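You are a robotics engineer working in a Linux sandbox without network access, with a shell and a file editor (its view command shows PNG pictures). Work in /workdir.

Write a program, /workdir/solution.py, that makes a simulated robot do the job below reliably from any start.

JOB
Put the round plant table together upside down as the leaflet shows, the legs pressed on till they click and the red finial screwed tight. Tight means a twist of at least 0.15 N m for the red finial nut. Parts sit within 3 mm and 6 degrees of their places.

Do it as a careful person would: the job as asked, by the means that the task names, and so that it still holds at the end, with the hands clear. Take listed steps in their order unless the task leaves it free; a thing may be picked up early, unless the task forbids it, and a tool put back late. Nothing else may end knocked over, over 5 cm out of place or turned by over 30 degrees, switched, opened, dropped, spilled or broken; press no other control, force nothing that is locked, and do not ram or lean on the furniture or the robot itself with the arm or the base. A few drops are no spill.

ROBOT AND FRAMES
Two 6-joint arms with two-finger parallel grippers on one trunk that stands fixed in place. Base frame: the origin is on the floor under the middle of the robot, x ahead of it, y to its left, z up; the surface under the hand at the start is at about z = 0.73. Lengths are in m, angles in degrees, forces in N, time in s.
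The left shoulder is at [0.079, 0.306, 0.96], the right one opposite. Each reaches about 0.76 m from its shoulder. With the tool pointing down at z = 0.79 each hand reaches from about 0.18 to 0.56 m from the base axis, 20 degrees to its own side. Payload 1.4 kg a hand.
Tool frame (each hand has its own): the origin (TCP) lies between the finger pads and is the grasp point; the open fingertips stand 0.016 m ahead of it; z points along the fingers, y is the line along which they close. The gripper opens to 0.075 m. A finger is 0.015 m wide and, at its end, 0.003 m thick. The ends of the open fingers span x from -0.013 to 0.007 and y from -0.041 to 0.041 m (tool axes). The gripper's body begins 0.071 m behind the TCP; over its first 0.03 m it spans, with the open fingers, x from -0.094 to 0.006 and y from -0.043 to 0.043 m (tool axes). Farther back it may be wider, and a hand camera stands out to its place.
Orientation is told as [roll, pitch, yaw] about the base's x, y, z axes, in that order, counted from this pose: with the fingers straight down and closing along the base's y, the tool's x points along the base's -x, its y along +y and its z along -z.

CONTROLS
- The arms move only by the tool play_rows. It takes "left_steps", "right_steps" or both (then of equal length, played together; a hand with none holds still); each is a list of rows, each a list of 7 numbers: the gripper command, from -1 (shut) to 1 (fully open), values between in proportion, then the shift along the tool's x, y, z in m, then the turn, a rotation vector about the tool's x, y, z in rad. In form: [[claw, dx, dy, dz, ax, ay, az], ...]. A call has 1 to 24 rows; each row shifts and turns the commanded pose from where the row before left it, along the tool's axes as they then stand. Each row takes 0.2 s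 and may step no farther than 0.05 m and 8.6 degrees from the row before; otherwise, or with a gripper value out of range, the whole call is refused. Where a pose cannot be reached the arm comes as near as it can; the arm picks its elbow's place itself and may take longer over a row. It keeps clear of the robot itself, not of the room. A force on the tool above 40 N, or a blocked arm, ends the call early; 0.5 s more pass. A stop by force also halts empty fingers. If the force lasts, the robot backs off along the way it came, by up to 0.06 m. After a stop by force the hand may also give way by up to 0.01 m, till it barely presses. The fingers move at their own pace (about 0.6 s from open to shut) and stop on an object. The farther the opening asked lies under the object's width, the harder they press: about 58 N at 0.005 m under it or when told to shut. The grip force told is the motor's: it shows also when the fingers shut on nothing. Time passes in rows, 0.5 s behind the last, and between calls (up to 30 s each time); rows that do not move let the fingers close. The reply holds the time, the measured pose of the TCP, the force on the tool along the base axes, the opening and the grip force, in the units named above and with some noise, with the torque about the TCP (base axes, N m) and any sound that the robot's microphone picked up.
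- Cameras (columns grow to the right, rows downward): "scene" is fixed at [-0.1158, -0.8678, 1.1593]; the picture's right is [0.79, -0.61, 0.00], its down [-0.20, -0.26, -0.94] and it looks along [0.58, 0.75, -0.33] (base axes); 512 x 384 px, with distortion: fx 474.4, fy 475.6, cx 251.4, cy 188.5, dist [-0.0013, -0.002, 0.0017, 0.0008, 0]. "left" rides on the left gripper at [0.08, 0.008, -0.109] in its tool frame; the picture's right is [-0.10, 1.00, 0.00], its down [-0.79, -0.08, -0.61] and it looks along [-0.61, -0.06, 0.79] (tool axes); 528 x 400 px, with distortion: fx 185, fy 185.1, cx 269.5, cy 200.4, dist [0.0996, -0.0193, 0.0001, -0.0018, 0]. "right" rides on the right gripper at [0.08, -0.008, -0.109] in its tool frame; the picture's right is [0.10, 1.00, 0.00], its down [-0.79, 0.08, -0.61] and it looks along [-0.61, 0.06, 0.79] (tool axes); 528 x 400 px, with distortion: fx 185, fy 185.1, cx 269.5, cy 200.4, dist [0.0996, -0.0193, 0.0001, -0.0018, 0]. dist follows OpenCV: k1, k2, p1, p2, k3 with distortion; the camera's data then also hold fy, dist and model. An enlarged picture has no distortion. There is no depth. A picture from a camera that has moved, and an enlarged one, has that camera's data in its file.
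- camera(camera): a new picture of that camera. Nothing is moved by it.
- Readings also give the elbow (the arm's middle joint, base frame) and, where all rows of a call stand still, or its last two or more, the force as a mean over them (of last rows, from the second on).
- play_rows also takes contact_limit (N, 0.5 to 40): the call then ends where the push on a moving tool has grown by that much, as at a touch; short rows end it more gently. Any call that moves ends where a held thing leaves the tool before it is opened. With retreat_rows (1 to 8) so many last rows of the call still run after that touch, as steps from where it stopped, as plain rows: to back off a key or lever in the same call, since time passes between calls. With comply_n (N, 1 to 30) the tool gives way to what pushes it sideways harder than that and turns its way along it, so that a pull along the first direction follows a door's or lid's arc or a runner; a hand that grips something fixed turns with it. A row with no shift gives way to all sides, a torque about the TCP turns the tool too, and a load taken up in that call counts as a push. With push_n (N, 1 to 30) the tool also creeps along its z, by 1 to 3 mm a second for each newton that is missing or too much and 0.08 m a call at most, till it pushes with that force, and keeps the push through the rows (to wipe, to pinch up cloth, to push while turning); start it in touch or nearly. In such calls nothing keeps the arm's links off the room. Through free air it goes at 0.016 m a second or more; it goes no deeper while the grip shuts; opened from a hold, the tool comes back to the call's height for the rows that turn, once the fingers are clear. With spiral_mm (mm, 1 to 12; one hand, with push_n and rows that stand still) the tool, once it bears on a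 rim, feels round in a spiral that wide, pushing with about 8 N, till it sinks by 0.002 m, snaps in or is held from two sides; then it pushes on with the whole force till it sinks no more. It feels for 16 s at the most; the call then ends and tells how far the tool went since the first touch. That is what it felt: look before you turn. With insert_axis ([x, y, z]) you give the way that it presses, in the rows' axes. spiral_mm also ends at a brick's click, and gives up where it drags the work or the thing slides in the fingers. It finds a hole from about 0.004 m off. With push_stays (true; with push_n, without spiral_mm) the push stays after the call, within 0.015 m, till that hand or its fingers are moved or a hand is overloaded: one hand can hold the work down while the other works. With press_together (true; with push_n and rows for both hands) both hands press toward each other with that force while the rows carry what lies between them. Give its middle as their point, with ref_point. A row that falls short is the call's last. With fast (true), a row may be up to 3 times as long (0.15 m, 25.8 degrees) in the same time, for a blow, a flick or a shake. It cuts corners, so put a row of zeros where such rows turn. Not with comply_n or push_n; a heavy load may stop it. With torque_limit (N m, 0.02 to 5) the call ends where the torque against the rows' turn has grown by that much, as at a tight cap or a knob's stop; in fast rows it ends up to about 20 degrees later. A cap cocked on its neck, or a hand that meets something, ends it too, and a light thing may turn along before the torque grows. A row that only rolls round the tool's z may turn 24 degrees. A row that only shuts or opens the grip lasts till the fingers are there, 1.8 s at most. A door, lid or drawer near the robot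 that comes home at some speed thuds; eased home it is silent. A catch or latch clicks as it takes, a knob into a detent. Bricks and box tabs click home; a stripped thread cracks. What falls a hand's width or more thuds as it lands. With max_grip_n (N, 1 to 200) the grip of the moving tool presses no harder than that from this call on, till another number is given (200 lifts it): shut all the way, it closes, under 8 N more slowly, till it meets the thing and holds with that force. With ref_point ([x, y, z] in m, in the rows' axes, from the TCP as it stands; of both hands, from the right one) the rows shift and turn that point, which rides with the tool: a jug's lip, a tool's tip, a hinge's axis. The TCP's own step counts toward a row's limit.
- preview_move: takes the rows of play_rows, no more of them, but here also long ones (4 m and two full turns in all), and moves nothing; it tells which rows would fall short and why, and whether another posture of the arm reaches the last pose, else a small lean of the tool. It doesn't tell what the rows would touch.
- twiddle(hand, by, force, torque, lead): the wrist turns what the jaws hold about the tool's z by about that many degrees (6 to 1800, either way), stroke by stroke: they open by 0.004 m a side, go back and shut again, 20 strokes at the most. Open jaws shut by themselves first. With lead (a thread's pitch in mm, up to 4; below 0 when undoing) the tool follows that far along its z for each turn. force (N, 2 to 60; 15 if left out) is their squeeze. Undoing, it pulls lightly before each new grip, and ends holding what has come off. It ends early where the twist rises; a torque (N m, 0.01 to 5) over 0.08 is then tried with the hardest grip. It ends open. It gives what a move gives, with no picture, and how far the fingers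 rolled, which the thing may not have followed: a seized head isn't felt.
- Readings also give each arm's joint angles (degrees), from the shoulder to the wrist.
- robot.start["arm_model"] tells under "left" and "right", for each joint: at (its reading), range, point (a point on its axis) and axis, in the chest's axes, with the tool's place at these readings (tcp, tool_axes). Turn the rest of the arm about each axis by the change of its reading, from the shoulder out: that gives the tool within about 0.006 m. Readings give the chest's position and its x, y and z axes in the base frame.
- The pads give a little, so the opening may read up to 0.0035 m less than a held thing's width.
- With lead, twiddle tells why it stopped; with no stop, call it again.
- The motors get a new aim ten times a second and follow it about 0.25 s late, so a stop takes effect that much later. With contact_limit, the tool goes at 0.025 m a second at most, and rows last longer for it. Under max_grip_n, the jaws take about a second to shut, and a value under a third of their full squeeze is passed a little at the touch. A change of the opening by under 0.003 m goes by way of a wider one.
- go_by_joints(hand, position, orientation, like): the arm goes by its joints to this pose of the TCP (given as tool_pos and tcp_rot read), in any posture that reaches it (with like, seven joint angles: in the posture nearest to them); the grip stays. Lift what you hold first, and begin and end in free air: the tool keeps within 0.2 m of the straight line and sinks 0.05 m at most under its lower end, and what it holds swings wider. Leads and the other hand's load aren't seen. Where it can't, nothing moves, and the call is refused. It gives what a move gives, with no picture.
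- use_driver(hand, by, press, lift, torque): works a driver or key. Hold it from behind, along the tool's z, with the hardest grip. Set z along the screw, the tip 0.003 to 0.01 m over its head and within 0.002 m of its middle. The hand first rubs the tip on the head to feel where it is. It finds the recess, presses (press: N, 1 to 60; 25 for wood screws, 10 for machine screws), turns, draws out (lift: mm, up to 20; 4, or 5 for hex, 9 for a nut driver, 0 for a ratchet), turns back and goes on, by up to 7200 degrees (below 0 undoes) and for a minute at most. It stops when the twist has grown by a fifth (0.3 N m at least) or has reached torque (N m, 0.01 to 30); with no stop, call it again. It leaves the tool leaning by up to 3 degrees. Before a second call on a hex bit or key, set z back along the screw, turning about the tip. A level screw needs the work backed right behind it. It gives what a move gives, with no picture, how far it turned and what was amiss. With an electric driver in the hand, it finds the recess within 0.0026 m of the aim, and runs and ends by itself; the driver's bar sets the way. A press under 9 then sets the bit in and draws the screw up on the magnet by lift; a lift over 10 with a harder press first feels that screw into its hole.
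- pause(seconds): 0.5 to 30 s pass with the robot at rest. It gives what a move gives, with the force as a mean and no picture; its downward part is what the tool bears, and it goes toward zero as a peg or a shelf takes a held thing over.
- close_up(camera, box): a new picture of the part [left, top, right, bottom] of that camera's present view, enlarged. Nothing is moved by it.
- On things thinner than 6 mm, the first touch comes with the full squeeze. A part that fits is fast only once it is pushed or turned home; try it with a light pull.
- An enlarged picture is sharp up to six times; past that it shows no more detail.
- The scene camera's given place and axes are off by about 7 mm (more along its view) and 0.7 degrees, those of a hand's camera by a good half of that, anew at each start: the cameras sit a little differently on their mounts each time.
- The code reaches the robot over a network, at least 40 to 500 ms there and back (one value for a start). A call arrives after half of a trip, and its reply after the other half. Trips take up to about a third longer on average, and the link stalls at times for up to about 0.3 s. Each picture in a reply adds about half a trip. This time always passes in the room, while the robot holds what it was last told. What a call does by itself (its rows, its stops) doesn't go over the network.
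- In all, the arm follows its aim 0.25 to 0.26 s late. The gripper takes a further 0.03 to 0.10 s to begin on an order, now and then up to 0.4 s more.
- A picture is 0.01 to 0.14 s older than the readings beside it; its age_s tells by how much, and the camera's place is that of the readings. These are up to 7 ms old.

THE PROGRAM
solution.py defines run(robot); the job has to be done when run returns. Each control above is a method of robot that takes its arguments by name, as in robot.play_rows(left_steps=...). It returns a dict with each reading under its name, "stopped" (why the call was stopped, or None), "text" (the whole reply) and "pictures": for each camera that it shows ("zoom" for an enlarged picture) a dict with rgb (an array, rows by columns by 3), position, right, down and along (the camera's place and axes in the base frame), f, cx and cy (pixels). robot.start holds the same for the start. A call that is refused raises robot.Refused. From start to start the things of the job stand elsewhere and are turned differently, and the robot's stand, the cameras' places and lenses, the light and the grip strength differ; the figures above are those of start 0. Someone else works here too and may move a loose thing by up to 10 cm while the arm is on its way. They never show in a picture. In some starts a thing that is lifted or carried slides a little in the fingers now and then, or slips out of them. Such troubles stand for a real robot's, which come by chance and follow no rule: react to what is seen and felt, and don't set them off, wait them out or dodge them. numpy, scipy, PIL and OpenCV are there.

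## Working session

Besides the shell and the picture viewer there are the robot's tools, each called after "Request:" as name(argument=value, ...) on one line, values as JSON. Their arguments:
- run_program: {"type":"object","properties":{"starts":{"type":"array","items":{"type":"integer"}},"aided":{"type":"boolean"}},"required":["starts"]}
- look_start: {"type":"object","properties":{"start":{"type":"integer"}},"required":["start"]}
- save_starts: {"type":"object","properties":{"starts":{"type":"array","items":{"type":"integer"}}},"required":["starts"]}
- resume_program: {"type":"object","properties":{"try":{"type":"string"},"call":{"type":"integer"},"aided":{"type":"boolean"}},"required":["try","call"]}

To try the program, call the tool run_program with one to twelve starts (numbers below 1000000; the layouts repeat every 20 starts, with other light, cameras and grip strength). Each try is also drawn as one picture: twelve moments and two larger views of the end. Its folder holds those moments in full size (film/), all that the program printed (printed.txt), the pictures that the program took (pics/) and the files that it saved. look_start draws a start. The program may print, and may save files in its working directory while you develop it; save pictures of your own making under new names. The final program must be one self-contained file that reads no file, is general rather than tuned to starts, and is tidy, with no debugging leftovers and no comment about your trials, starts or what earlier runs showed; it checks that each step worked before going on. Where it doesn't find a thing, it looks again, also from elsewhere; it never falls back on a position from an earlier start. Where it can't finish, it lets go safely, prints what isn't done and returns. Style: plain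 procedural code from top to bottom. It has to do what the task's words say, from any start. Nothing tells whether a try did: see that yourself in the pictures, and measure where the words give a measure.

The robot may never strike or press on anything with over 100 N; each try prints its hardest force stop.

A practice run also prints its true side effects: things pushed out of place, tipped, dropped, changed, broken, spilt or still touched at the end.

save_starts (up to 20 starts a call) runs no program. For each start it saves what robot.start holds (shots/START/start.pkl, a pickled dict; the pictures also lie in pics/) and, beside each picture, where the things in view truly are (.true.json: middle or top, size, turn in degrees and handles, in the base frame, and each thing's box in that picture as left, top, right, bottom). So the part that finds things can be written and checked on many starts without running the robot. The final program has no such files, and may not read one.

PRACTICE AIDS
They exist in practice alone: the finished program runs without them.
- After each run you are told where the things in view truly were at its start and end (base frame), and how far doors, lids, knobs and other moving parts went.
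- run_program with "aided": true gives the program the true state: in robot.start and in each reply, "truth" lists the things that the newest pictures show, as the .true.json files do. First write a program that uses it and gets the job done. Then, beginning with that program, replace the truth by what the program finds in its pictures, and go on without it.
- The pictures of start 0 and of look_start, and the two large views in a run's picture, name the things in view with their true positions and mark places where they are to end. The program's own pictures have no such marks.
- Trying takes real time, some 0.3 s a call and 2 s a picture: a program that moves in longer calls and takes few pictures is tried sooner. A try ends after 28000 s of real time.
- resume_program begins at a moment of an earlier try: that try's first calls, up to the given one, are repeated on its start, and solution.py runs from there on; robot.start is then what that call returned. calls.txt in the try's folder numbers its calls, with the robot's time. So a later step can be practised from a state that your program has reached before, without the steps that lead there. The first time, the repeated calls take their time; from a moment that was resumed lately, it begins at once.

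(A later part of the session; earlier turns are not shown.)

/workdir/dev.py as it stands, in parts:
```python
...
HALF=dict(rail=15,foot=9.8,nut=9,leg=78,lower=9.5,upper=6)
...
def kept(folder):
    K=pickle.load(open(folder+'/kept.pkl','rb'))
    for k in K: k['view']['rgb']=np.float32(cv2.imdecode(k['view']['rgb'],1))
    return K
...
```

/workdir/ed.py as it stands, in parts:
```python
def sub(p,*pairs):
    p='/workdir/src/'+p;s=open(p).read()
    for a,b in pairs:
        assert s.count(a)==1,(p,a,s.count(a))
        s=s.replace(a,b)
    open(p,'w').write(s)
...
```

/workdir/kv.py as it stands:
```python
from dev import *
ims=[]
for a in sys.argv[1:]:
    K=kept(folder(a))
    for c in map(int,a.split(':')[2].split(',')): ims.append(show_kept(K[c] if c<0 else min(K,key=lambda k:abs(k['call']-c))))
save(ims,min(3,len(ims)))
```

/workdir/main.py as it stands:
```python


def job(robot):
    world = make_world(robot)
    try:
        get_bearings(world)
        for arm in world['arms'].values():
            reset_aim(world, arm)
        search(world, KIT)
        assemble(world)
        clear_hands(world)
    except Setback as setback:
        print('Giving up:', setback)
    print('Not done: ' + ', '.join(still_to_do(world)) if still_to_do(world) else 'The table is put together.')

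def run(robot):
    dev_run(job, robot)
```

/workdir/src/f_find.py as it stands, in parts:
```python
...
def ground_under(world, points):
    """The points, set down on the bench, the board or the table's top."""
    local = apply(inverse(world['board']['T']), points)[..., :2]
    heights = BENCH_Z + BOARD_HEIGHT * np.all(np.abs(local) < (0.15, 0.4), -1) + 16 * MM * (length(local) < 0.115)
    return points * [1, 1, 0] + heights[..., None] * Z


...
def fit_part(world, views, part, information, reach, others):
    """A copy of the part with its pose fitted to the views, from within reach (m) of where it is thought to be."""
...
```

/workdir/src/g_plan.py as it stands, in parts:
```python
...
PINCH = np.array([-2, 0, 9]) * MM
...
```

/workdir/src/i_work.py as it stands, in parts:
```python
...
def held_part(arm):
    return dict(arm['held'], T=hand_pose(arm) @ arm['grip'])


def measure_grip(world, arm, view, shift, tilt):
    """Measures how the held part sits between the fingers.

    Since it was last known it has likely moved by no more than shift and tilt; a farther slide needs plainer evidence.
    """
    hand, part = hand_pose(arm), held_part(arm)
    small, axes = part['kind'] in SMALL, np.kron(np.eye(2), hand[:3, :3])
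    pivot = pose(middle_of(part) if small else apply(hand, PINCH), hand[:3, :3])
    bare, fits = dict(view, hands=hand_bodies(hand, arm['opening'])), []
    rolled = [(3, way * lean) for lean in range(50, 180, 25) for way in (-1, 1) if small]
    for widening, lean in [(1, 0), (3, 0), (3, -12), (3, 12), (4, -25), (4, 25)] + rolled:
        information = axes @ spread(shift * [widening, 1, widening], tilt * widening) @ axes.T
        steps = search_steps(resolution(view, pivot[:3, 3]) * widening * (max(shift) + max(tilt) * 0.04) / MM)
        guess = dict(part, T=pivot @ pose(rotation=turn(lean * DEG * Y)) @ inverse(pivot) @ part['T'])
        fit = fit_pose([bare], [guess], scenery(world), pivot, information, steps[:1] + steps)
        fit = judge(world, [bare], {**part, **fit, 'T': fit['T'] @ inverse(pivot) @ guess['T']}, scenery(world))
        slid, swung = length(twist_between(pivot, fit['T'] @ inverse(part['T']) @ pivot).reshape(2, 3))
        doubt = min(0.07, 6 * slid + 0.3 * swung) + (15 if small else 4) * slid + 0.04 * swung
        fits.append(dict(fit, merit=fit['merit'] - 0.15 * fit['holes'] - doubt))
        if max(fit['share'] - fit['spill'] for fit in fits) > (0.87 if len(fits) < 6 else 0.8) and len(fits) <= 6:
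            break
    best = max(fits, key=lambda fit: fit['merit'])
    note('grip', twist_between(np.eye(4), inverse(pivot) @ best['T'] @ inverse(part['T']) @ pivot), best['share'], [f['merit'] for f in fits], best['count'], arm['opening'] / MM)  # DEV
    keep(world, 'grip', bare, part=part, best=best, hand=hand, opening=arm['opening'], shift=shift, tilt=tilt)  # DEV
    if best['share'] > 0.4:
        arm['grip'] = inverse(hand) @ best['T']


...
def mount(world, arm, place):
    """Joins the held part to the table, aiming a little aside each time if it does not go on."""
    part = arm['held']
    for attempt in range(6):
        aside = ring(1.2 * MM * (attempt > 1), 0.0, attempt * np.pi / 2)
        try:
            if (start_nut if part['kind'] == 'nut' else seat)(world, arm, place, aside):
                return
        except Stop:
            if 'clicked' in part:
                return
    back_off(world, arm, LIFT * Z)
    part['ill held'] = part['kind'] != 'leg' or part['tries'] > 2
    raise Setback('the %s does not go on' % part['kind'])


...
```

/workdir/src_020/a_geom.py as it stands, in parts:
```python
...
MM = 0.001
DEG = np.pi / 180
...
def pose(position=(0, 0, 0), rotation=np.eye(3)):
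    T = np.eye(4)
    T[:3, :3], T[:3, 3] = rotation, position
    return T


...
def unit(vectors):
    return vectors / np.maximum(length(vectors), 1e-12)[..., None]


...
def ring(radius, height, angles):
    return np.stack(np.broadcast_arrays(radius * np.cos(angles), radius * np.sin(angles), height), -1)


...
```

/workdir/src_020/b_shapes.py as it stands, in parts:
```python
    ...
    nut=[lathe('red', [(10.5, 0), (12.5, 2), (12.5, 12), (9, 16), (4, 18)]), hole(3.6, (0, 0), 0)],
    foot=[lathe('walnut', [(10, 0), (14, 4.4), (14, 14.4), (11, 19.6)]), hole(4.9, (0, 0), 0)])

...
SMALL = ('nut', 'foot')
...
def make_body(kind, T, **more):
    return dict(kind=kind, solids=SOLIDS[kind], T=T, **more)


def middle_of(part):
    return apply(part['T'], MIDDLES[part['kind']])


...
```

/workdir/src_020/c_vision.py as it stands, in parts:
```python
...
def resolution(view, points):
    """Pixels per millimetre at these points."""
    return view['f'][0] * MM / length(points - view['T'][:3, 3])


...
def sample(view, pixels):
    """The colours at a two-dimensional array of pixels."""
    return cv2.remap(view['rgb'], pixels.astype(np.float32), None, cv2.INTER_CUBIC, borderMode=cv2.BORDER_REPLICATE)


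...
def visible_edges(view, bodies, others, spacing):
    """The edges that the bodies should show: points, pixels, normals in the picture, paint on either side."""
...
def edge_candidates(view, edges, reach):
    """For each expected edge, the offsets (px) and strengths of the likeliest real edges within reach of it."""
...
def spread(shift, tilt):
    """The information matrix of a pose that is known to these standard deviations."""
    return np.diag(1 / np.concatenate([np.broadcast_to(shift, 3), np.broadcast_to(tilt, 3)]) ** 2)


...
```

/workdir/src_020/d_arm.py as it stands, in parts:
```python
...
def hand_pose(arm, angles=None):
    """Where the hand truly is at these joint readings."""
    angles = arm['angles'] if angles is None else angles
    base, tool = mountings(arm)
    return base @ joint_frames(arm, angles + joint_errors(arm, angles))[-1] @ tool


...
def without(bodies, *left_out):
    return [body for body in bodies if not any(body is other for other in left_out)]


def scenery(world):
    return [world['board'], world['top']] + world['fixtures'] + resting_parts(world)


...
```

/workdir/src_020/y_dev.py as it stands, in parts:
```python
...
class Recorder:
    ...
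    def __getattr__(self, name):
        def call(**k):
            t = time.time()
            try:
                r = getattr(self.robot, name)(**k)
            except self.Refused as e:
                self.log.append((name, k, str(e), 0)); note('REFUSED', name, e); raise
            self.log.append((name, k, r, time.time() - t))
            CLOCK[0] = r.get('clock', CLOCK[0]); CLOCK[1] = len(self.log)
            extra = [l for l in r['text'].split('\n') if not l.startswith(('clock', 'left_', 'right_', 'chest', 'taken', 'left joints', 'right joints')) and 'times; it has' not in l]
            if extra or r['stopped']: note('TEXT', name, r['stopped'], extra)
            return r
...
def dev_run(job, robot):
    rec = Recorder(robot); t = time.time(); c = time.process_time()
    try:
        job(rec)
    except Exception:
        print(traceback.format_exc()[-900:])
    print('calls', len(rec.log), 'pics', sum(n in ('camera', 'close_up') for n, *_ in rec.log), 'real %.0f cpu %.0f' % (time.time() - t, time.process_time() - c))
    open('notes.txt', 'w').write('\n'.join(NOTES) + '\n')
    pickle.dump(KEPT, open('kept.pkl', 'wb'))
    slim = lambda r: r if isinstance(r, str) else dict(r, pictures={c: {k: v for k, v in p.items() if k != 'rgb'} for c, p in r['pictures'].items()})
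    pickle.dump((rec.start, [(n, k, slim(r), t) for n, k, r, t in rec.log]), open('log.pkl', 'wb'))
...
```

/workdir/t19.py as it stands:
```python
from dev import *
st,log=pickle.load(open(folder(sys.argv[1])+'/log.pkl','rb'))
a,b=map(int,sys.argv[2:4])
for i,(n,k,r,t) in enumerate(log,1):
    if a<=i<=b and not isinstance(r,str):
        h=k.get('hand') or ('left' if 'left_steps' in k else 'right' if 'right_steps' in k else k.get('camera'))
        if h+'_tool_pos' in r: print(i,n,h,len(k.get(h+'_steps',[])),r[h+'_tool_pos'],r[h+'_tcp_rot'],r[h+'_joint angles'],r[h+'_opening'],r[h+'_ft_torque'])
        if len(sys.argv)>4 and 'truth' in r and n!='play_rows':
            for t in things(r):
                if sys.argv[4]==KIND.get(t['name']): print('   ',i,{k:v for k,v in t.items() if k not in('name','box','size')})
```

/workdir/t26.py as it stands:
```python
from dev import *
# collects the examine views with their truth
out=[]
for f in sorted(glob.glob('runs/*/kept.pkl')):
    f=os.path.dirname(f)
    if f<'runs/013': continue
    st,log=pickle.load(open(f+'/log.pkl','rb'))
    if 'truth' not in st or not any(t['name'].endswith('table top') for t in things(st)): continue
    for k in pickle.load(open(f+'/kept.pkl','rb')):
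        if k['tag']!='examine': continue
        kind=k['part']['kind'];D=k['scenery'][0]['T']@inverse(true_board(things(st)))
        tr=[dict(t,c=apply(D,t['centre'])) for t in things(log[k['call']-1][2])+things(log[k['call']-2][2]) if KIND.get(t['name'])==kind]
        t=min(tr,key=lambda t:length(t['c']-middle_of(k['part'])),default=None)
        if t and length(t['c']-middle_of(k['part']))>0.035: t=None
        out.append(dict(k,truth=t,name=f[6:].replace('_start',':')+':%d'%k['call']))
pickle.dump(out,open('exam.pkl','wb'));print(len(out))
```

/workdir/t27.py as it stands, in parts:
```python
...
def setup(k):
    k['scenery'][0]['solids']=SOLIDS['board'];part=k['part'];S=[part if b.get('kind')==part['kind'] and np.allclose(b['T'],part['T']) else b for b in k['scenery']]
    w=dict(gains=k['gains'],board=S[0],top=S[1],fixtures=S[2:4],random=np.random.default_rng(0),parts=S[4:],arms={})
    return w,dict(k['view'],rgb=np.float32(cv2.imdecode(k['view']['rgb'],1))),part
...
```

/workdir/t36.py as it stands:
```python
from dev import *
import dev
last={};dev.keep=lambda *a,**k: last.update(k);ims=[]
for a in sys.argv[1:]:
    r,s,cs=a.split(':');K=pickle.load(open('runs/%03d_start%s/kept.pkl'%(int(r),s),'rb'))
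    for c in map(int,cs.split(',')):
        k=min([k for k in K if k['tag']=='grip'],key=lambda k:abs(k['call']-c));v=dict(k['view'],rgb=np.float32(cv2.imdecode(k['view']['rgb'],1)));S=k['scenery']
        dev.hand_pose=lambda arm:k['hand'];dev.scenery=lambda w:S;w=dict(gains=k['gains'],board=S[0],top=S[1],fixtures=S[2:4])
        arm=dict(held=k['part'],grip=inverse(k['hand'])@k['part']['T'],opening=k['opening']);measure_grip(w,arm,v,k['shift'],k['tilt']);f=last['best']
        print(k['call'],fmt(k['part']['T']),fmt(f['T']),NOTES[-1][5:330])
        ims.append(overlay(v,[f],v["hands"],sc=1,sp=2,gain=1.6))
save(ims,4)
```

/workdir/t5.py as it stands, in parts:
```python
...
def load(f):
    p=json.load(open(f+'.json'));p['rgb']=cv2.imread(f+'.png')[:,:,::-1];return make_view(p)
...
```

```bash
cd /workdir; export OMP_NUM_THREADS=1; cat n.sh; W=190 ./n.sh 21 63 353 365 'examine|home|locate|closed'; W=170 ./n.sh 21 63 552 660 'examine|closed|grip|press|confirm|plan' | cut -c1-170 | head -50
```

```text
#!/bin/bash
# n.sh run start from to [pattern]
awk -v a=$3 -v b=$4 '$1>=a && $1<=b' /workdir/runs/$(printf %03d $((10#$1)))_start$2/notes.txt | grep -E "${5:-.}" | sed -E 's/ \[\[.*\]\]$//; s/^([0-9]+) [0-9]+s/\1/' | cut -c1-${W:-220}
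355 locate left [-0.7 0.3 -0.2|-0.14 -0.04 -0.04] 0.851 111 0.348
356 locate left [0.0 -0.3 -0.3|-0.08 0.09 0.03] 0.893 111 0.198
356 examine nut <350.4 370.7 730.7 yaw 0.0 tilt 0.2> -> nut <356.1 368.7 728.9 yaw -0.0 tilt 0.4> True 0.925 58.3 0.966 0 1 0 [1.28 0.718]
357   home 0 (-3.7 -1.6 0.5) 2.5
358   home 1 (0.1 -0.8 0.4) 0.594
359   home 0 (-7.3 0.4 2.1) 3.15
360   home 1 (-6.8 -0.4 1.9) 2.92
361   home 2 (-6.7 -0.3 1.6) 2.85
362   home 3 (-6.8 -0.3 1.6) 2.88
552 confirm foot True [(0.2 0.0 -0.7)] 0.861 0.952
552 confirm lower False [(-0.0 -1.1 -0.0) (0.2 -1.3 -1.3)] 0.886 0.691
552 plan foot 2.98 2
555 examine foot <559.7 217.2 735.8 yaw -11.1 tilt 49.0> -> foot <559.6 216.4 736.8 yaw -13.4 tilt 48.5> True 0.9 58.5 0.954 0 1 0 [1.21 1.07]
559 closed 26.7 55.1 [1.2 0.0 0.3|0.18 -0.07 -0.12]
561 grip [-1.8 -0.3 1.3|-0.07 0.90 0.12] 0.908 [1.07] 36.3 26.7
561 grip purchase 117 False
561 plan foot 1.82 1
565 grip [-0.8 -0.2 1.1|-0.05 -0.21 0.09] 0.903 [0.881] 50.6 26.7
568 press 3 (-0.0 -0.0 -1.0) [(0.7 -2.8 6.9)] (-0.5 -0.9 3.1)
569 press 5 (0.0 0.0 -1.0) [(-0.4 -2.4 7.7)] (1.1 -1.8 0.5)
571 grip [0.4 0.0 -0.4|0.20 0.20 -0.37] 0.856 [0.851 0.847 0.845 0.84 0.84 0.84] 41.9 26.7
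574 press 3 (-0.0 -0.0 -1.0) [(1.1 -2.6 6.1)] (1.0 0.9 4.0)
575 press 5 (0.0 0.0 -1.0) [(-0.6 -2.6 8.2)] (0.9 -1.5 -1.2)
577 grip [-0.2 -0.1 0.3|-0.13 0.01 0.24] 0.88 [0.882] 42.2 26.7
579 press 3 (-0.0 -0.0 -1.0) [(1.1 -2.2 6.5)] (-0.6 0.4 3.0)
580 press 5 (0.0 0.0 -1.0) [(0.6 -1.1 7.6)] (2.5 -3.6 0.6)
582 grip [-0.1 0.0 0.1|-0.02 -0.05 0.03] 0.893 [0.898] 42.9 26.7
585 press 3 (-0.0 -0.0 -1.0) [(1.6 -1.4 7.1)] (-2.1 2.1 3.6)
586 press 5 (0.0 0.0 -1.0) [(1.1 -1.6 8.0)] (1.3 -0.5 -0.9)
588 grip [-0.0 0.0 0.0|0.10 -0.11 -0.18] 0.879 [0.894] 49.2 26.7
592 press 3 (-0.0 -0.0 -1.0) [(1.2 -1.3 7.8)] (0.3 0.9 3.5)
593 press 5 (0.0 0.0 -1.0) [(0.7 -2.6 7.7)] (-1.1 1.4 1.4)
595 grip [0.3 -0.0 -0.3|0.07 -0.40 -0.13] 0.883 [0.888] 42.4 26.7
599 press 3 (-0.0 -0.0 -1.0) [(1.5 -1.3 7.0)] (1.7 -0.1 4.4)
600 press 5 (0.0 0.0 -1.0) [(0.1 -1.8 8.2)] (2.5 -2.4 -1.7)
601 plan foot 3.81 5
604 grip [0.5 0.2 -0.7|-0.05 0.73 0.10] 0.906 [1.21] 37.2 26.7
611 plan foot 2.86 2
614 examine foot <334.1 199.5 750.5 yaw -125.7 tilt 90.2> -> foot <330.6 199.3 751.1 yaw -175.1 tilt 90.0> True 0.917 64.2 0.922 0 1 0 [1.22 0.697]
618 closed 26.7 54.7 [0.5 -0.7 0.1|-0.09 0.07 0.17]
620 grip [0.5 -0.1 -0.6|-0.20 1.93 0.27] 0.908 [1.11] 43.6 26.7
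620 grip purchase 83.2 False
620 plan foot 1.67 1
625 grip [-1.4 -0.2 1.9|0.16 -2.58 -0.20] 0.911 [0.796] 42.8 26.7
630 press 3 (-0.0 -0.0 -1.0) [(1.0 -1.3 6.7)] (-1.4 0.9 1.6)
631 press 5 (0.0 0.0 -1.0) [(1.2 -2.4 6.0)] (-0.5 -0.1 1.6)
633 grip [-0.2 0.0 0.2|0.00 -0.28 -0.00] 0.879 [0.854] 41.3 26.7
638 press 3 (-0.0 -0.0 -1.0) [(1.1 -1.8 6.9)] (0.1 -0.2 3.6)
639 press 5 (0.0 0.0 -1.0) [(1.2 -2.3 6.7)] (0.4 -1.2 1.9)
641 grip [-0.1 -0.0 0.1|0.06 -0.04 -0.08] 0.888 [0.874] 42.6 26.7
644 press 3 (-0.0 -0.0 -1.0) [(1.9 -1.3 6.1)] (-0.1 1.0 3.7)
645 press 5 (0.0 0.0 -1.0) [(0.6 -1.3 7.5)] (0.3 -1.3 -1.2)
647 grip [0.1 0.1 -0.1|-0.01 -0.08 0.01] 0.885 [0.86] 42.5 26.7
650 press 3 (-0.0 -0.0 -1.0) [(2.0 -2.0 3.7)] (-0.4 2.3 0.4)
651 press 0 (-0.0 -0.0 -5.0) [(1.3 -1.9 -1.9)] (1.8 -0.8 6.6)
653 grip [0.9 0.1 -0.9|0.05 0.95 -0.06] 0.892 [0.864] 28.5 26.7
657 confirm upper False [(0.7 -0.7 -0.1) (0.9 -0.4 0.1)] 0.918 0.0691
657 confirm foot True [(0.2 -0.2 -0.4)] 0.85 0.905
```

```bash
cd /workdir; export OMP_NUM_THREADS=1; sed -n '/^def fit_pose/,$p' src/c_vision.py; grep -n "def " src/c_vision.py; python3 kv.py 21:63:356,565,625
```

```text
def fit_pose(views, bodies, others, prior, information, reaches, start=None):
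    """Moves the bodies, which ride on the frame prior, till their edges lie on those in the views.

    Returns that frame's new pose T, the information won, and the share and number of outline points that met a real edge.
    """
    T, local = prior if start is None else start, inverse(prior)
    sharpness = np.array([resolution(view, bodies[0]['T'][:3, 3]) for view in views])
    for widest in reaches:
        moved = [dict(body, T=T @ local @ body['T']) for body in bodies]
        parts = []
        for view, reach in zip(views, np.maximum(widest * sharpness / sharpness.max(initial=0), 3)):
            edges = visible_edges(view, moved, others + view.get('hands', []), 4 + reach / 4)
            if len(edges['points']):
                rates = np.hstack([edges['slopes'], np.cross(edges['points'] - T[:3, 3], edges['slopes'])])
                weight = np.where(edges['outline'], 1.0, 0.5) * min(0.5, 40 / len(rates))
                inner = length(edges['pixels'][:, None] - edges['pixels'][edges['outline']]).min(1, initial=99) > 5
                parts.append((rates, *edge_candidates(view, edges, reach), weight, np.full(len(rates), float(reach)),
                              edges['outline'], inner))
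        if not parts:
            return dict(T=T, won=np.zeros((6, 6)), share=0.0, count=0, creases=0.0)
        *data, outline, inner = (np.concatenate(column) for column in zip(*parts))
        change, won, met = match_edges(*data, information, twist_between(T, prior))
        T = nudged(T, change)
    count = met[outline].sum()
    return dict(T=T, won=won, share=count / max(outline.sum(), 1), count=count, creases=np.sum(met[inner] - 0.5) / len(met))
5:def make_view(picture):
13:def distort(view, ideal):
22:def project(view, points):
28:def pixel_rays(view, pixels):
35:def in_frame(view, pixels, margin=0):
39:def resolution(view, points):
44:def in_sight(view, points, bodies):
51:def sample(view, pixels):
59:def visible_edges(view, bodies, others, spacing):
86:def edge_candidates(view, edges, reach):
108:def match_edges(rates, offsets, strength, weight, reach, information, pull):
127:def spread(shift, tilt):
132:def fit_pose(views, bodies, others, prior, information, reaches, start=None):
```

View /workdir/v/m.png

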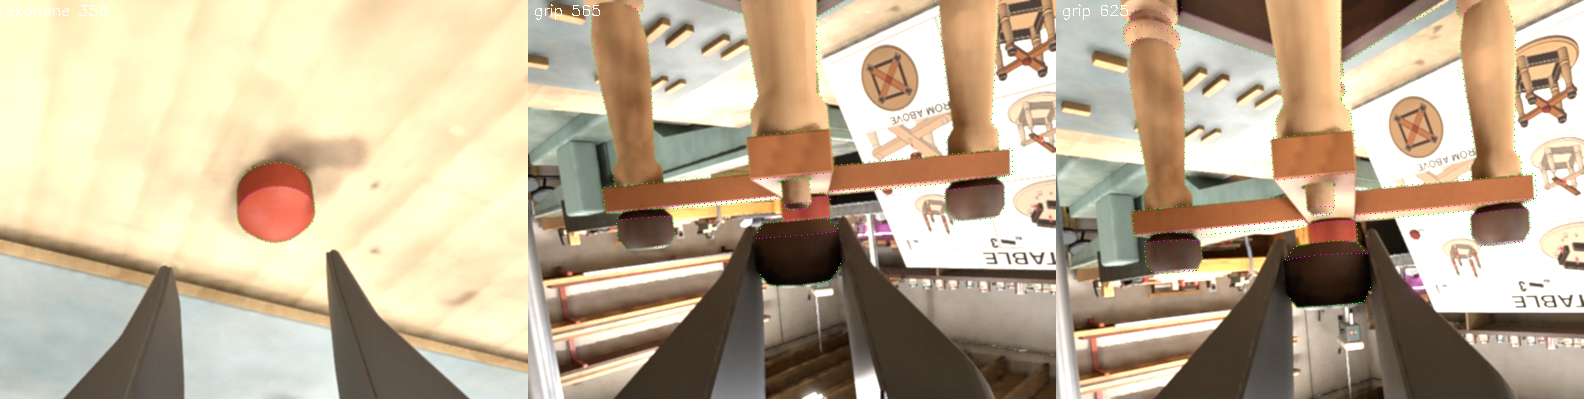

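```bash
cd /workdir; export OMP_NUM_THREADS=1; python3 t19.py 21:63 357 364 nut | cut -c1-230; grep -E "^(352|365|552|561|601|620) .*plan" runs/021_start63/notes.txt; sed -n '86,130p' src/c_vision.py
```

```text
357 play_rows left 5 [0.3412, 0.3794, 0.7657] [0.4, -21.8, -59.6] [-19.7, 22.2, 0.0, 132.0, 21.2, 68.7, -78.4] 0.0365 [0.03, 0.07, -0.03]
358 play_rows left 1 [0.3446, 0.3814, 0.7656] [1.5, -22.1, -60.2] [-20.0, 22.2, 0.0, 132.0, 20.3, 68.5, -78.8] 0.0365 [-0.04, 0.07, -0.01]
359 play_rows left 5 [0.3416, 0.3742, 0.7469] [-0.1, -21.7, -59.3] [-18.8, 25.9, 0.0, 132.7, 16.8, 68.7, -77.2] 0.0365 [0.03, -0.1, 0.0]
360 play_rows left 1 [0.3421, 0.3735, 0.7467] [-0.2, -21.5, -58.6] [-18.5, 25.9, 0.0, 132.7, 16.6, 69.0, -76.2] 0.0362 [0.04, -0.01, -0.01]
361 play_rows left 1 [0.3422, 0.3735, 0.7465] [0.0, -21.0, -58.9] [-18.2, 25.9, 0.0, 132.7, 16.5, 69.5, -76.2] 0.0362 [0.09, -0.18, 0.02]
362 play_rows left 1 [0.3421, 0.3735, 0.7465] [0.0, -21.0, -58.9] [-18.2, 25.9, 0.0, 132.7, 16.5, 69.6, -76.2] 0.0362 [0.04, -0.13, 0.04]
363 play_rows left 1 [0.3418, 0.374, 0.7471] [-0.1, -20.8, -58.7] [-18.1, 25.7, 0.0, 132.7, 16.7, 69.8, -75.9] 0.0365 [0.06, -0.14, 0.01]
364 play_rows left 1 [0.3418, 0.3738, 0.7471] [-0.1, -20.8, -58.7] [-18.1, 25.7, 0.0, 132.7, 16.7, 69.8, -75.9] 0.0365 [0.09, -0.05, 0.03]
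352 740s plan nut 2.3 2 [[left 22 1.12] [left 22 1.18]]
365 766s plan nut 2.49 2 [[left 22 0 0 2 1.32] [left 22 1.18]]
552 1183s plan foot 2.98 2 [[left 12 1.14] [left 60 1.83]]
561 1198s plan foot 1.82 1 [[left 60 1.82]]
601 1274s plan foot 3.81 5 [[left 29 1.1] [left 52 1.35] [left 37 1.36]]
620 1307s plan foot 1.67 1 [[left 54 1.67]]
def edge_candidates(view, edges, reach):
    """For each expected edge, the offsets (px) and strengths of the likeliest real edges within reach of it."""
    step = max(0.5, reach / 24)
    offsets = np.arange(-np.ceil(reach / step) - 3, np.ceil(reach / step) + 4) * step
    line = edges['pixels'][:, None] + offsets[:, None] * edges['normals'][:, None]
    beside = (edges['normals'] @ [[0, 1], [-1, 0]])[:, None]
    colours = sum(sample(view, line + k * beside) for k in (-1.5, -0.5, 0.5, 1.5)) / 4
    change = (colours[:, 4:] + 2 * colours[:, 3:-1] - 2 * colours[:, 1:-3] - colours[:, :-4]) @ CONTRAST.T / 4
    expected = (PALETTE[edges['paint'][:, 1]] - PALETTE[edges['paint'][:, 0]]) @ CONTRAST.T
    plain = length(expected)[:, None]
    score = np.maximum(np.einsum('nsc,nc->ns', change, unit(expected)) * (plain > 60),
                       np.abs(change[..., 0]) * np.interp(plain, (70, 95), (1, 0)))
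    score = score / (colours.mean((1, 2))[:, None] + 30)
    before, here, after = score[:, :-2], score[:, 1:-1], score[:, 2:]
    peaks = np.where((here > before) & (here >= after) & in_frame(view, line[:, 3:-3], 1), here, 0)
    exact = offsets[3:-3] + step * (before - after) / np.minimum(2 * (before - 2 * here + after), -1e-9)
    best = np.argsort(-peaks, 1)[:, :4]
    peaks = np.take_along_axis(peaks, best, 1)
    strength = np.clip((peaks - 0.015) / 0.05, 0, 1) * peaks / np.maximum(peaks[:, :1], 1e-9)
    return np.where(strength > 0, np.take_along_axis(exact, best, 1), 0), strength


def match_edges(rates, offsets, strength, weight, reach, information, pull):
    """The change of the unknowns that lays the expected edges on real ones, by soft matches that grow ever sharper.

    rates tells how each edge moves (px) with each unknown; information and pull are the prior. Also returned are the
    information won and how well each edge was met (0 to 1).
    """
    change = np.zeros(rates.shape[1])
    for share in np.linspace(0, 1.25, 11):
        width = (reach / 2) ** max(1 - share, 0) * np.maximum(0.8, reach / 12) ** min(share, 1)
        misses = offsets - (rates @ change)[:, None]
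        likely = strength * np.exp(-0.5 * (misses / width[:, None]) ** 2)
        likely /= likely.sum(1, keepdims=True) + 0.08
        met = likely.sum(1)
        sure = weight / (0.6 * width) ** 2
        won = rates.T @ (rates * (sure * met)[:, None])
        change = np.linalg.solve(information + won, information @ pull + rates.T @ (sure * (likely * offsets).sum(1)))
    return change, won, met


def spread(shift, tilt):
    """The information matrix of a pose that is known to these standard deviations."""
    return np.diag(1 / np.concatenate([np.broadcast_to(shift, 3), np.broadcast_to(tilt, 3)]) ** 2)
```

```bash
cd /workdir; export OMP_NUM_THREADS=1; rm -rf runs/021_start{61,62,65,68,73,74,75,76,77,79} runs/019_*; python3 t26.py; sed -n '59,84p' src/c_vision.py; cat > t41.py <<'E'
from t27 import *
R={}
for k in K:
    f=k['best']
    if f['kind'] not in SMALL or not k['truth'] or not f['good'] or k['truth']['tilt']>2 or f['T'][2,2]<.99: continue
    w,v,p=setup(k);O=without(scenery(w),p)
    g=make_body(f['kind'],pose((*f['T'][:2,3],k['truth']['c'][2]-HALF[f['kind']]*MM)))
    g['T'][2,3]=ground_under(w,g['T'][:3,3])[2]
    g=fit_part(w,[v],g,spread((6*MM,6*MM,1e-5),1e-4),0.004,O)
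    e=visible_edges(v,[g],O+v['hands'],3);o,s=edge_candidates(v,e,3)
    own=np.isin(e['paint'],[x['paint'] for x in g['solids']])@[1,-1];ok=(own!=0)&(s[:,0]>.5)
    bg=sample(v,(e['pixels']+own[:,None]*e['normals']*5)[ok][None])[0];fg=sample(v,(e['pixels']-own[:,None]*e['normals']*5)[ok][None])[0]
    prof=np.array([sample(v,(e['pixels']+e['normals']*(o[:,:1]+own[:,None]*d))[ok][None])[0].mean() for d in (-4,-2,-1,0,1,2,4)])
    R.setdefault(k['name'].rsplit(':',1)[0]+v['camera'][0],[]).append('%s %+.2fpx r%.1f bg%3.0f'%(f['kind'][0],(o[:,0]*own)[ok].mean(),resolution(v,middle_of(g)),bg.mean())+(' p%.2f/%.2f/%.2f'%tuple((prof[2:5]-prof[0])/(prof[-1]-prof[0])) if len(R.get(k['name'].rsplit(':',1)[0]+v['camera'][0],[]))==0 else ''))
for n in R: print(n,' | '.join(R[n][:7]))
E
python3 t41.py
```

```text
355
def visible_edges(view, bodies, others, spacing):
    """The edges that the bodies should show: points, pixels, normals in the picture, paint on either side."""
    eye, points, ways = view['T'][:3, 3], [], []
    for body in bodies:
        local_eye = apply(inverse(body['T']), eye)
        for solid in body['solids']:
            at, way = solid_edges(solid, local_eye, spacing * length(solid['middle'] - local_eye) / view['f'][0])
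            points.append(apply(body['T'], at))
            ways.append(way @ body['T'][:3, :3].T)
    points, ways = np.vstack(points), np.vstack(ways)
    across = np.cross(ways, unit(points - eye))
    keep = in_frame(view, project(view, points), 4) & (length(across) > 0.3)
    points, ways, across = points[keep], ways[keep], unit(across[keep])
    rays = unit(np.vstack([points - 0.04 * MM * across, points + 0.04 * MM * across]) - eye)
    depth, normal, paint, _ = (a.reshape(2, len(points), *a.shape[1:]) for a in cast(bodies + others, eye, rays))
    outline = (paint[0] != paint[1]) | (np.abs(depth[0] - depth[1]) > 3 * MM)
    keep = (depth.min(0) > length(points - eye) - 1.5 * MM) & (outline | (np.sum(normal[0] * normal[1], 1) < 0.8))
    keep &= depth.min(0) < length(points - eye) + 1.5 * MM
    points, ways, across = points[keep], ways[keep], across[keep]
    pixels = project(view, points)
    slopes = np.stack([project(view, points + 1e-5 * axis) - pixels for axis in (X, Y, Z)], -1) / 1e-5
    normals = unit(np.einsum('nij,nj->ni', slopes, ways)) @ [[0, 1], [-1, 0]]
    normals *= np.sign(np.einsum('ni,nij,nj->n', normals, slopes, across))[:, None]
    return dict(points=points, pixels=pixels, normals=normals, slopes=np.einsum('ni,nij->nj', normals, slopes),
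                paint=paint.T[keep], outline=outline[keep])

13:11r n -0.39px r3.1 bg101 p-0.05/0.31/0.77
13:18l n -0.07px r3.0 bg101 p-0.11/0.38/0.91 | f +0.08px r3.0 bg122 | f -0.20px r3.0 bg119 | f -0.09px r3.0 bg 92
13:18r n +0.03px r3.1 bg 90 p-0.27/0.36/1.12 | f -0.10px r3.1 bg 87 | f -0.11px r3.1 bg 75 | f -0.49px r3.1 bg 82
13:6l n -0.21px r3.1 bg132 p-0.11/0.39/0.96 | f -0.32px r3.0 bg134 | f -0.15px r3.1 bg125 | f -0.18px r3.1 bg119
13:6r f -0.24px r3.1 bg 56 p-0.01/0.45/0.94 | f -0.21px r3.0 bg 92
16:11r n -0.36px r3.1 bg 97 p-0.06/0.31/0.78
17:20l n +0.21px r3.1 bg100 p-0.20/0.41/1.09 | f +0.29px r3.0 bg117 | f +0.02px r3.1 bg111
17:20r f -0.19px r3.0 bg 98 p-0.03/0.46/1.00
17:27l n -0.07px r3.1 bg112 p-0.20/0.40/1.08 | f -0.21px r3.0 bg 98 | f -0.29px r3.1 bg107 | f -0.09px r3.1 bg101
17:28l n -0.04px r3.1 bg142 p-0.14/0.37/0.97 | n -0.06px r3.0 bg137 | f -0.12px r3.0 bg135 | f +0.07px r3.0 bg130
17:28r f -0.28px r3.1 bg135 p-0.03/0.46/0.98 | f -0.37px r3.1 bg103
17:32l n +0.45px r3.1 bg139 p-0.17/0.37/1.03 | f -0.20px r3.1 bg108
17:32r f -0.24px r3.1 bg 97 p-0.03/0.48/1.02 | f -0.39px r3.1 bg 94
18:40l n +0.06px r3.1 bg 99 p-0.26/0.30/0.94 | n +0.20px r3.1 bg 92
18:41r f -0.02px r3.1 bg114 p-0.09/0.42/0.97
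18:41l f -0.20px r3.1 bg103 p-0.10/0.42/0.97
18:42l f -0.01px r3.0 bg 93 p-0.10/0.43/0.97 | f +0.17px r3.0 bg108
18:43r f -0.59px r3.1 bg 76 p0.04/0.44/0.88
18:43l f -0.29px r3.1 bg 90 p0.05/0.47/0.91
18:45r f -0.44px r3.1 bg 92 p-0.03/0.49/1.02
18:47l f -0.13px r3.1 bg 88 p-0.13/0.45/1.06 | f -0.24px r3.1 bg 94 | f -0.35px r3.1 bg150 | f +0.05px r3.1 bg119 | f -0.06px r3.2 bg111 | f -0.02px r3.1 bg128
18:49l f -0.36px r3.0 bg106 p-0.08/0.47/1.05 | f -0.18px r3.1 bg 99
18:59l f +0.99px r3.1 bg107 p-0.07/0.50/1.08 | f +1.05px r2.9 bg124
20:19l n +0.18px r3.2 bg 70 p-0.07/0.38/0.88 | f -0.33px r3.1 bg 99 | f -0.37px r3.1 bg 98 | f -0.43px r3.1 bg 96 | f +0.68px r3.0 bg 78 | f -0.39px r3.1 bg103 | f -0.27px r3.0 bg100
20:19r f -0.26px r2.6 bg 97 p-0.06/0.45/1.01 | n -0.28px r3.1 bg 74 | f -0.35px r3.1 bg114 | f -0.31px r3.1 bg 92
21:63l n +0.19px r3.1 bg147 p-0.00/0.38/0.79 | f -0.37px r3.1 bg131 | f -0.33px r3.0 bg 92 | f -0.40px r3.1 bg102 | n -0.35px r3.0 bg159 | n -0.09px r3.1 bg162 | f -0.33px r3.1 bg142
21:63r f -0.23px r3.1 bg103 p-0.03/0.45/0.99
21:69l n -0.35px r2.9 bg127 p-0.18/0.36/1.01 | f -0.48px r2.7 bg 97 | f -0.46px r2.6 bg 86 | f -0.22px r3.1 bg 79 | f +0.03px r2.6 bg114 | n -0.04px r3.1 bg114 | f -0.23px r3.1 bg 92
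```

```bash
cd /workdir; export OMP_NUM_THREADS=1; cat > t42.py <<'E'
from dev import *
import re
V=unit(PINCH-np.array([.08,0,-.109]));U=np.cross(Y,V)
for f in sorted(glob.glob('runs/*/kept.pkl')):
    if f<'runs/017': continue
    K=[k for k in pickle.load(open(f,'rb')) if k['tag']=='grip' and k['part']['kind'] in sys.argv[1]]
    N=open(os.path.dirname(f)+'/notes.txt').read().split('\n');out=[]
    for i,k in enumerate(K):
        d=k['hand'][:3,:3].T@(middle_of(k['best'])-middle_of(k['part']))/MM
        if max(k.get('shift',[0]))>1.5*MM or not out or k['call']-K[i-1]['call']>9: out.append('| ')
        out.append('%+.1f'%(d@V))
        nxt=K[i+1]['call'] if i+1<len(K) else 9999
        for l in N:
            m=re.match(r'(\d+) \S+ press 0 \([^)]*\) \[\(([^)]*)\)',l)
            if m and k['call']<int(m[1])<nxt:
                o=np.array(m[2].split(),float);h=unit((k['hand'][:3,:3]@V)*[1,1,0]);out.append('(t%.0f a%+.1f s%+.1f z%+.1f)'%(np.arccos(-k['hand'][2,2])/DEG,o@h,o@np.cross(Z,h),o[2]));break
    if out: print(f[5:-9],*out)
E
python3 t42.py foot
```

```text
017_start20 |  +0.2 +0.3 (t30 a+0.9 s-0.1 z-2.5) -0.1 |  +1.4 -0.0 (t31 a-0.3 s-0.4 z-1.4) -0.5 |  -0.3 +1.5 (t28 a+0.7 s+0.1 z-1.8) |  -0.8 |  -0.8 -0.1 (t17 a+0.2 s+0.7 z-0.8) +0.1
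017_start27 |  +0.1 -0.1 (t7 a+1.2 s+0.3 z-1.6) -0.6 |  +0.7 +0.3 (t0 a+0.4 s-0.2 z-1.2) -0.1 |  +0.9 -0.1 (t7 a-0.8 s-0.4 z-1.0) -0.4
017_start28 |  +1.1 -0.2 (t16 a+0.3 s+0.1 z-1.3) -0.1 |  +0.2 +0.2 (t22 a+0.0 s+0.2 z-1.4) -0.1 |  +0.9 -0.1 (t22 a-0.3 s-0.3 z-1.9) -0.6 |  +0.6 -0.0 (t8 a+0.6 s-0.7 z-1.5) -0.1
017_start32 |  +1.3 -0.2 (t38 a-0.3 s-0.4 z-2.8) +0.3 |  +0.6 -1.0 (t42 a-0.8 s-0.2 z-1.6) |  -10.8 +11.7 (t50 a-0.3 s-0.5 z-1.5) -1.6 |  +0.6 |  -0.5 +0.1 (t11 a+0.8 s+1.1 z-1.6) -0.2
020_start19 |  +0.7 -0.2 (t30 a-0.7 s+0.4 z-2.3) -0.5 |  +0.3 -0.0 (t0 a+0.4 s-0.8 z-1.7) -0.3 |  +1.1 +0.0 (t30 a-0.1 s-0.4 z-1.7) -1.4 |  +0.5 +0.5 (t15 a+0.5 s-0.6 z-1.6) -0.7
021_start63 |  +1.1 -0.3 (t8 a+1.0 s-0.1 z-2.2) -0.7 |  +0.7 -0.0 (t29 a+0.3 s-0.6 z-1.6) |  -1.0 |  +0.2 -0.3 (t22 a-0.3 s-0.1 z-1.7) -0.5 |  +2.2 +1.3 -0.6 +0.3 +0.2 +0.1 -0.4 -0.8 |  -0.8 +2.4 +0.3 +0.1 -0.1 (t51 a+2.3 s-0.4 z-1.9) -1.3
021_start69 |  +0.8 +0.0 (t8 a+0.0 s-0.5 z-1.6) -0.2 |  +0.7 -0.1 (t1 a+0.6 s-1.3 z-1.6) |  -0.2 |  +0.1 -0.0 (t0 a+0.2 s+0.9 z-1.3) -0.3 |  +0.6 -0.2 (t22 a-0.6 s+0.0 z-1.7) -0.0
```

```bash
cd /workdir; export OMP_NUM_THREADS=1; cat > /tmp/e.py <<'E'
import sys;sys.path.insert(0,'/workdir')
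from ed import *
sub('b_shapes.py',("[(10, 0), (14, 4.4), (14, 14.4), (11, 19.6)]","[(9.9, 0), (13.9, 4.4), (13.9, 14.4), (10.9, 19.5)]"))
sub('i_work.py',("""        information = axes @ spread(shift * [widening, 1, widening], tilt * widening) @ axes.T
""","""        information = axes @ spread(shift * [widening, 1, widening], tilt * widening) @ axes.T
        information[:3, :3] += small * np.outer(ray, ray) / (0.4 * max(shift) * widening) ** 2
"""),("""    rolled = [(3, way""","""    # How large a small part looks tells too little of how far off it is.
    ray = unit(pivot[:3, 3] - view['T'][:3, 3])
    rolled = [(3, way"""),
("""    for attempt in range(6):
        aside = ring(1.2 * MM * (attempt > 1), 0.0, attempt * np.pi / 2)
""","""    away = unit((middle_of(held_part(arm)) - (hand_pose(arm) @ arm['mount'])[:3, 3]) * [1, 1, 0])
    for farther, across in np.array([(0, 0), (0, 0), (1.6, 0), (-1.6, 0), (0, 1.2), (0, -1.2), (3, 0), (-3, 0)]) * MM:
        aside = farther * away + across * np.cross(Z, away)
"""))
sub('y_dev.py',("self.log.append((name, k, r, time.time() - t))","self.log.append((name, k, dict(r, pictures={c: {k: v for k, v in p.items() if k != 'rgb'} for c, p in r['pictures'].items()}), time.time() - t))"),
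("'real %.0f cpu %.0f' % (time.time() - t, time.process_time() - c))","'real %.0f cpu %.0f' % (time.time() - t, time.process_time() - c), 'MB', __import__('resource').getrusage(0).ru_maxrss // 1024)"))
E
python3 /tmp/e.py; ./mk.sh main.py; python3 t36.py 21:63:561,565,625 2>&1 | cut -c1-200 | tail -8
```

```text
561 <559.2 216.0 774.5 yaw -11.0 tilt 48.9> <560.7 215.7 774.1 yaw -11.4 tilt 50.4> grip [-1.5 -0.2 1.0|-0.12 1.59 0.22] 0.911 [1.08] 42.8 26.7
565 <340.0 -30.6 914.4 yaw -44.4 tilt 0.4> <340.3 -31.1 914.4 yaw -44.4 tilt 0.3> grip [-0.3 -0.1 0.5|-0.03 -0.17 0.06] 0.887 [0.892] 41.7 26.7
625 <341.0 -29.4 920.6 yaw -44.2 tilt 0.5> <342.2 -30.8 920.7 yaw -44.2 tilt 3.2> grip [-0.9 -0.1 1.0|0.19 -2.84 -0.23] 0.901 [0.818] 43.2 26.7
```

```bash
cd /workdir; export OMP_NUM_THREADS=1; sed -i 's|/ (0.4 \* max(shift) \* widening) \*\* 2|/ (0.18 * max(shift) * widening) ** 2|' src/i_work.py; ./mk.sh main.py; python3 t36.py 21:63:561,565,625 2>&1 | cut -c1-200 | tail -8
```

```text
561 <559.2 216.0 774.5 yaw -11.0 tilt 48.9> <560.5 215.7 774.4 yaw -11.2 tilt 49.9> grip [-1.4 -0.2 0.6|-0.08 1.05 0.15] 0.902 [1.08] 50.5 26.7
565 <340.0 -30.6 914.4 yaw -44.4 tilt 0.4> <340.0 -30.8 914.4 yaw -44.4 tilt 0.4> grip [-0.1 -0.1 0.2|-0.04 -0.02 0.06] 0.886 [0.909] 36.3 26.7
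625 <341.0 -29.4 920.6 yaw -44.2 tilt 0.5> <341.7 -30.2 920.8 yaw -44.2 tilt 3.5> grip [-0.4 -0.1 0.3|0.17 -3.08 -0.21] 0.88 [0.813] 42.3 26.7
```

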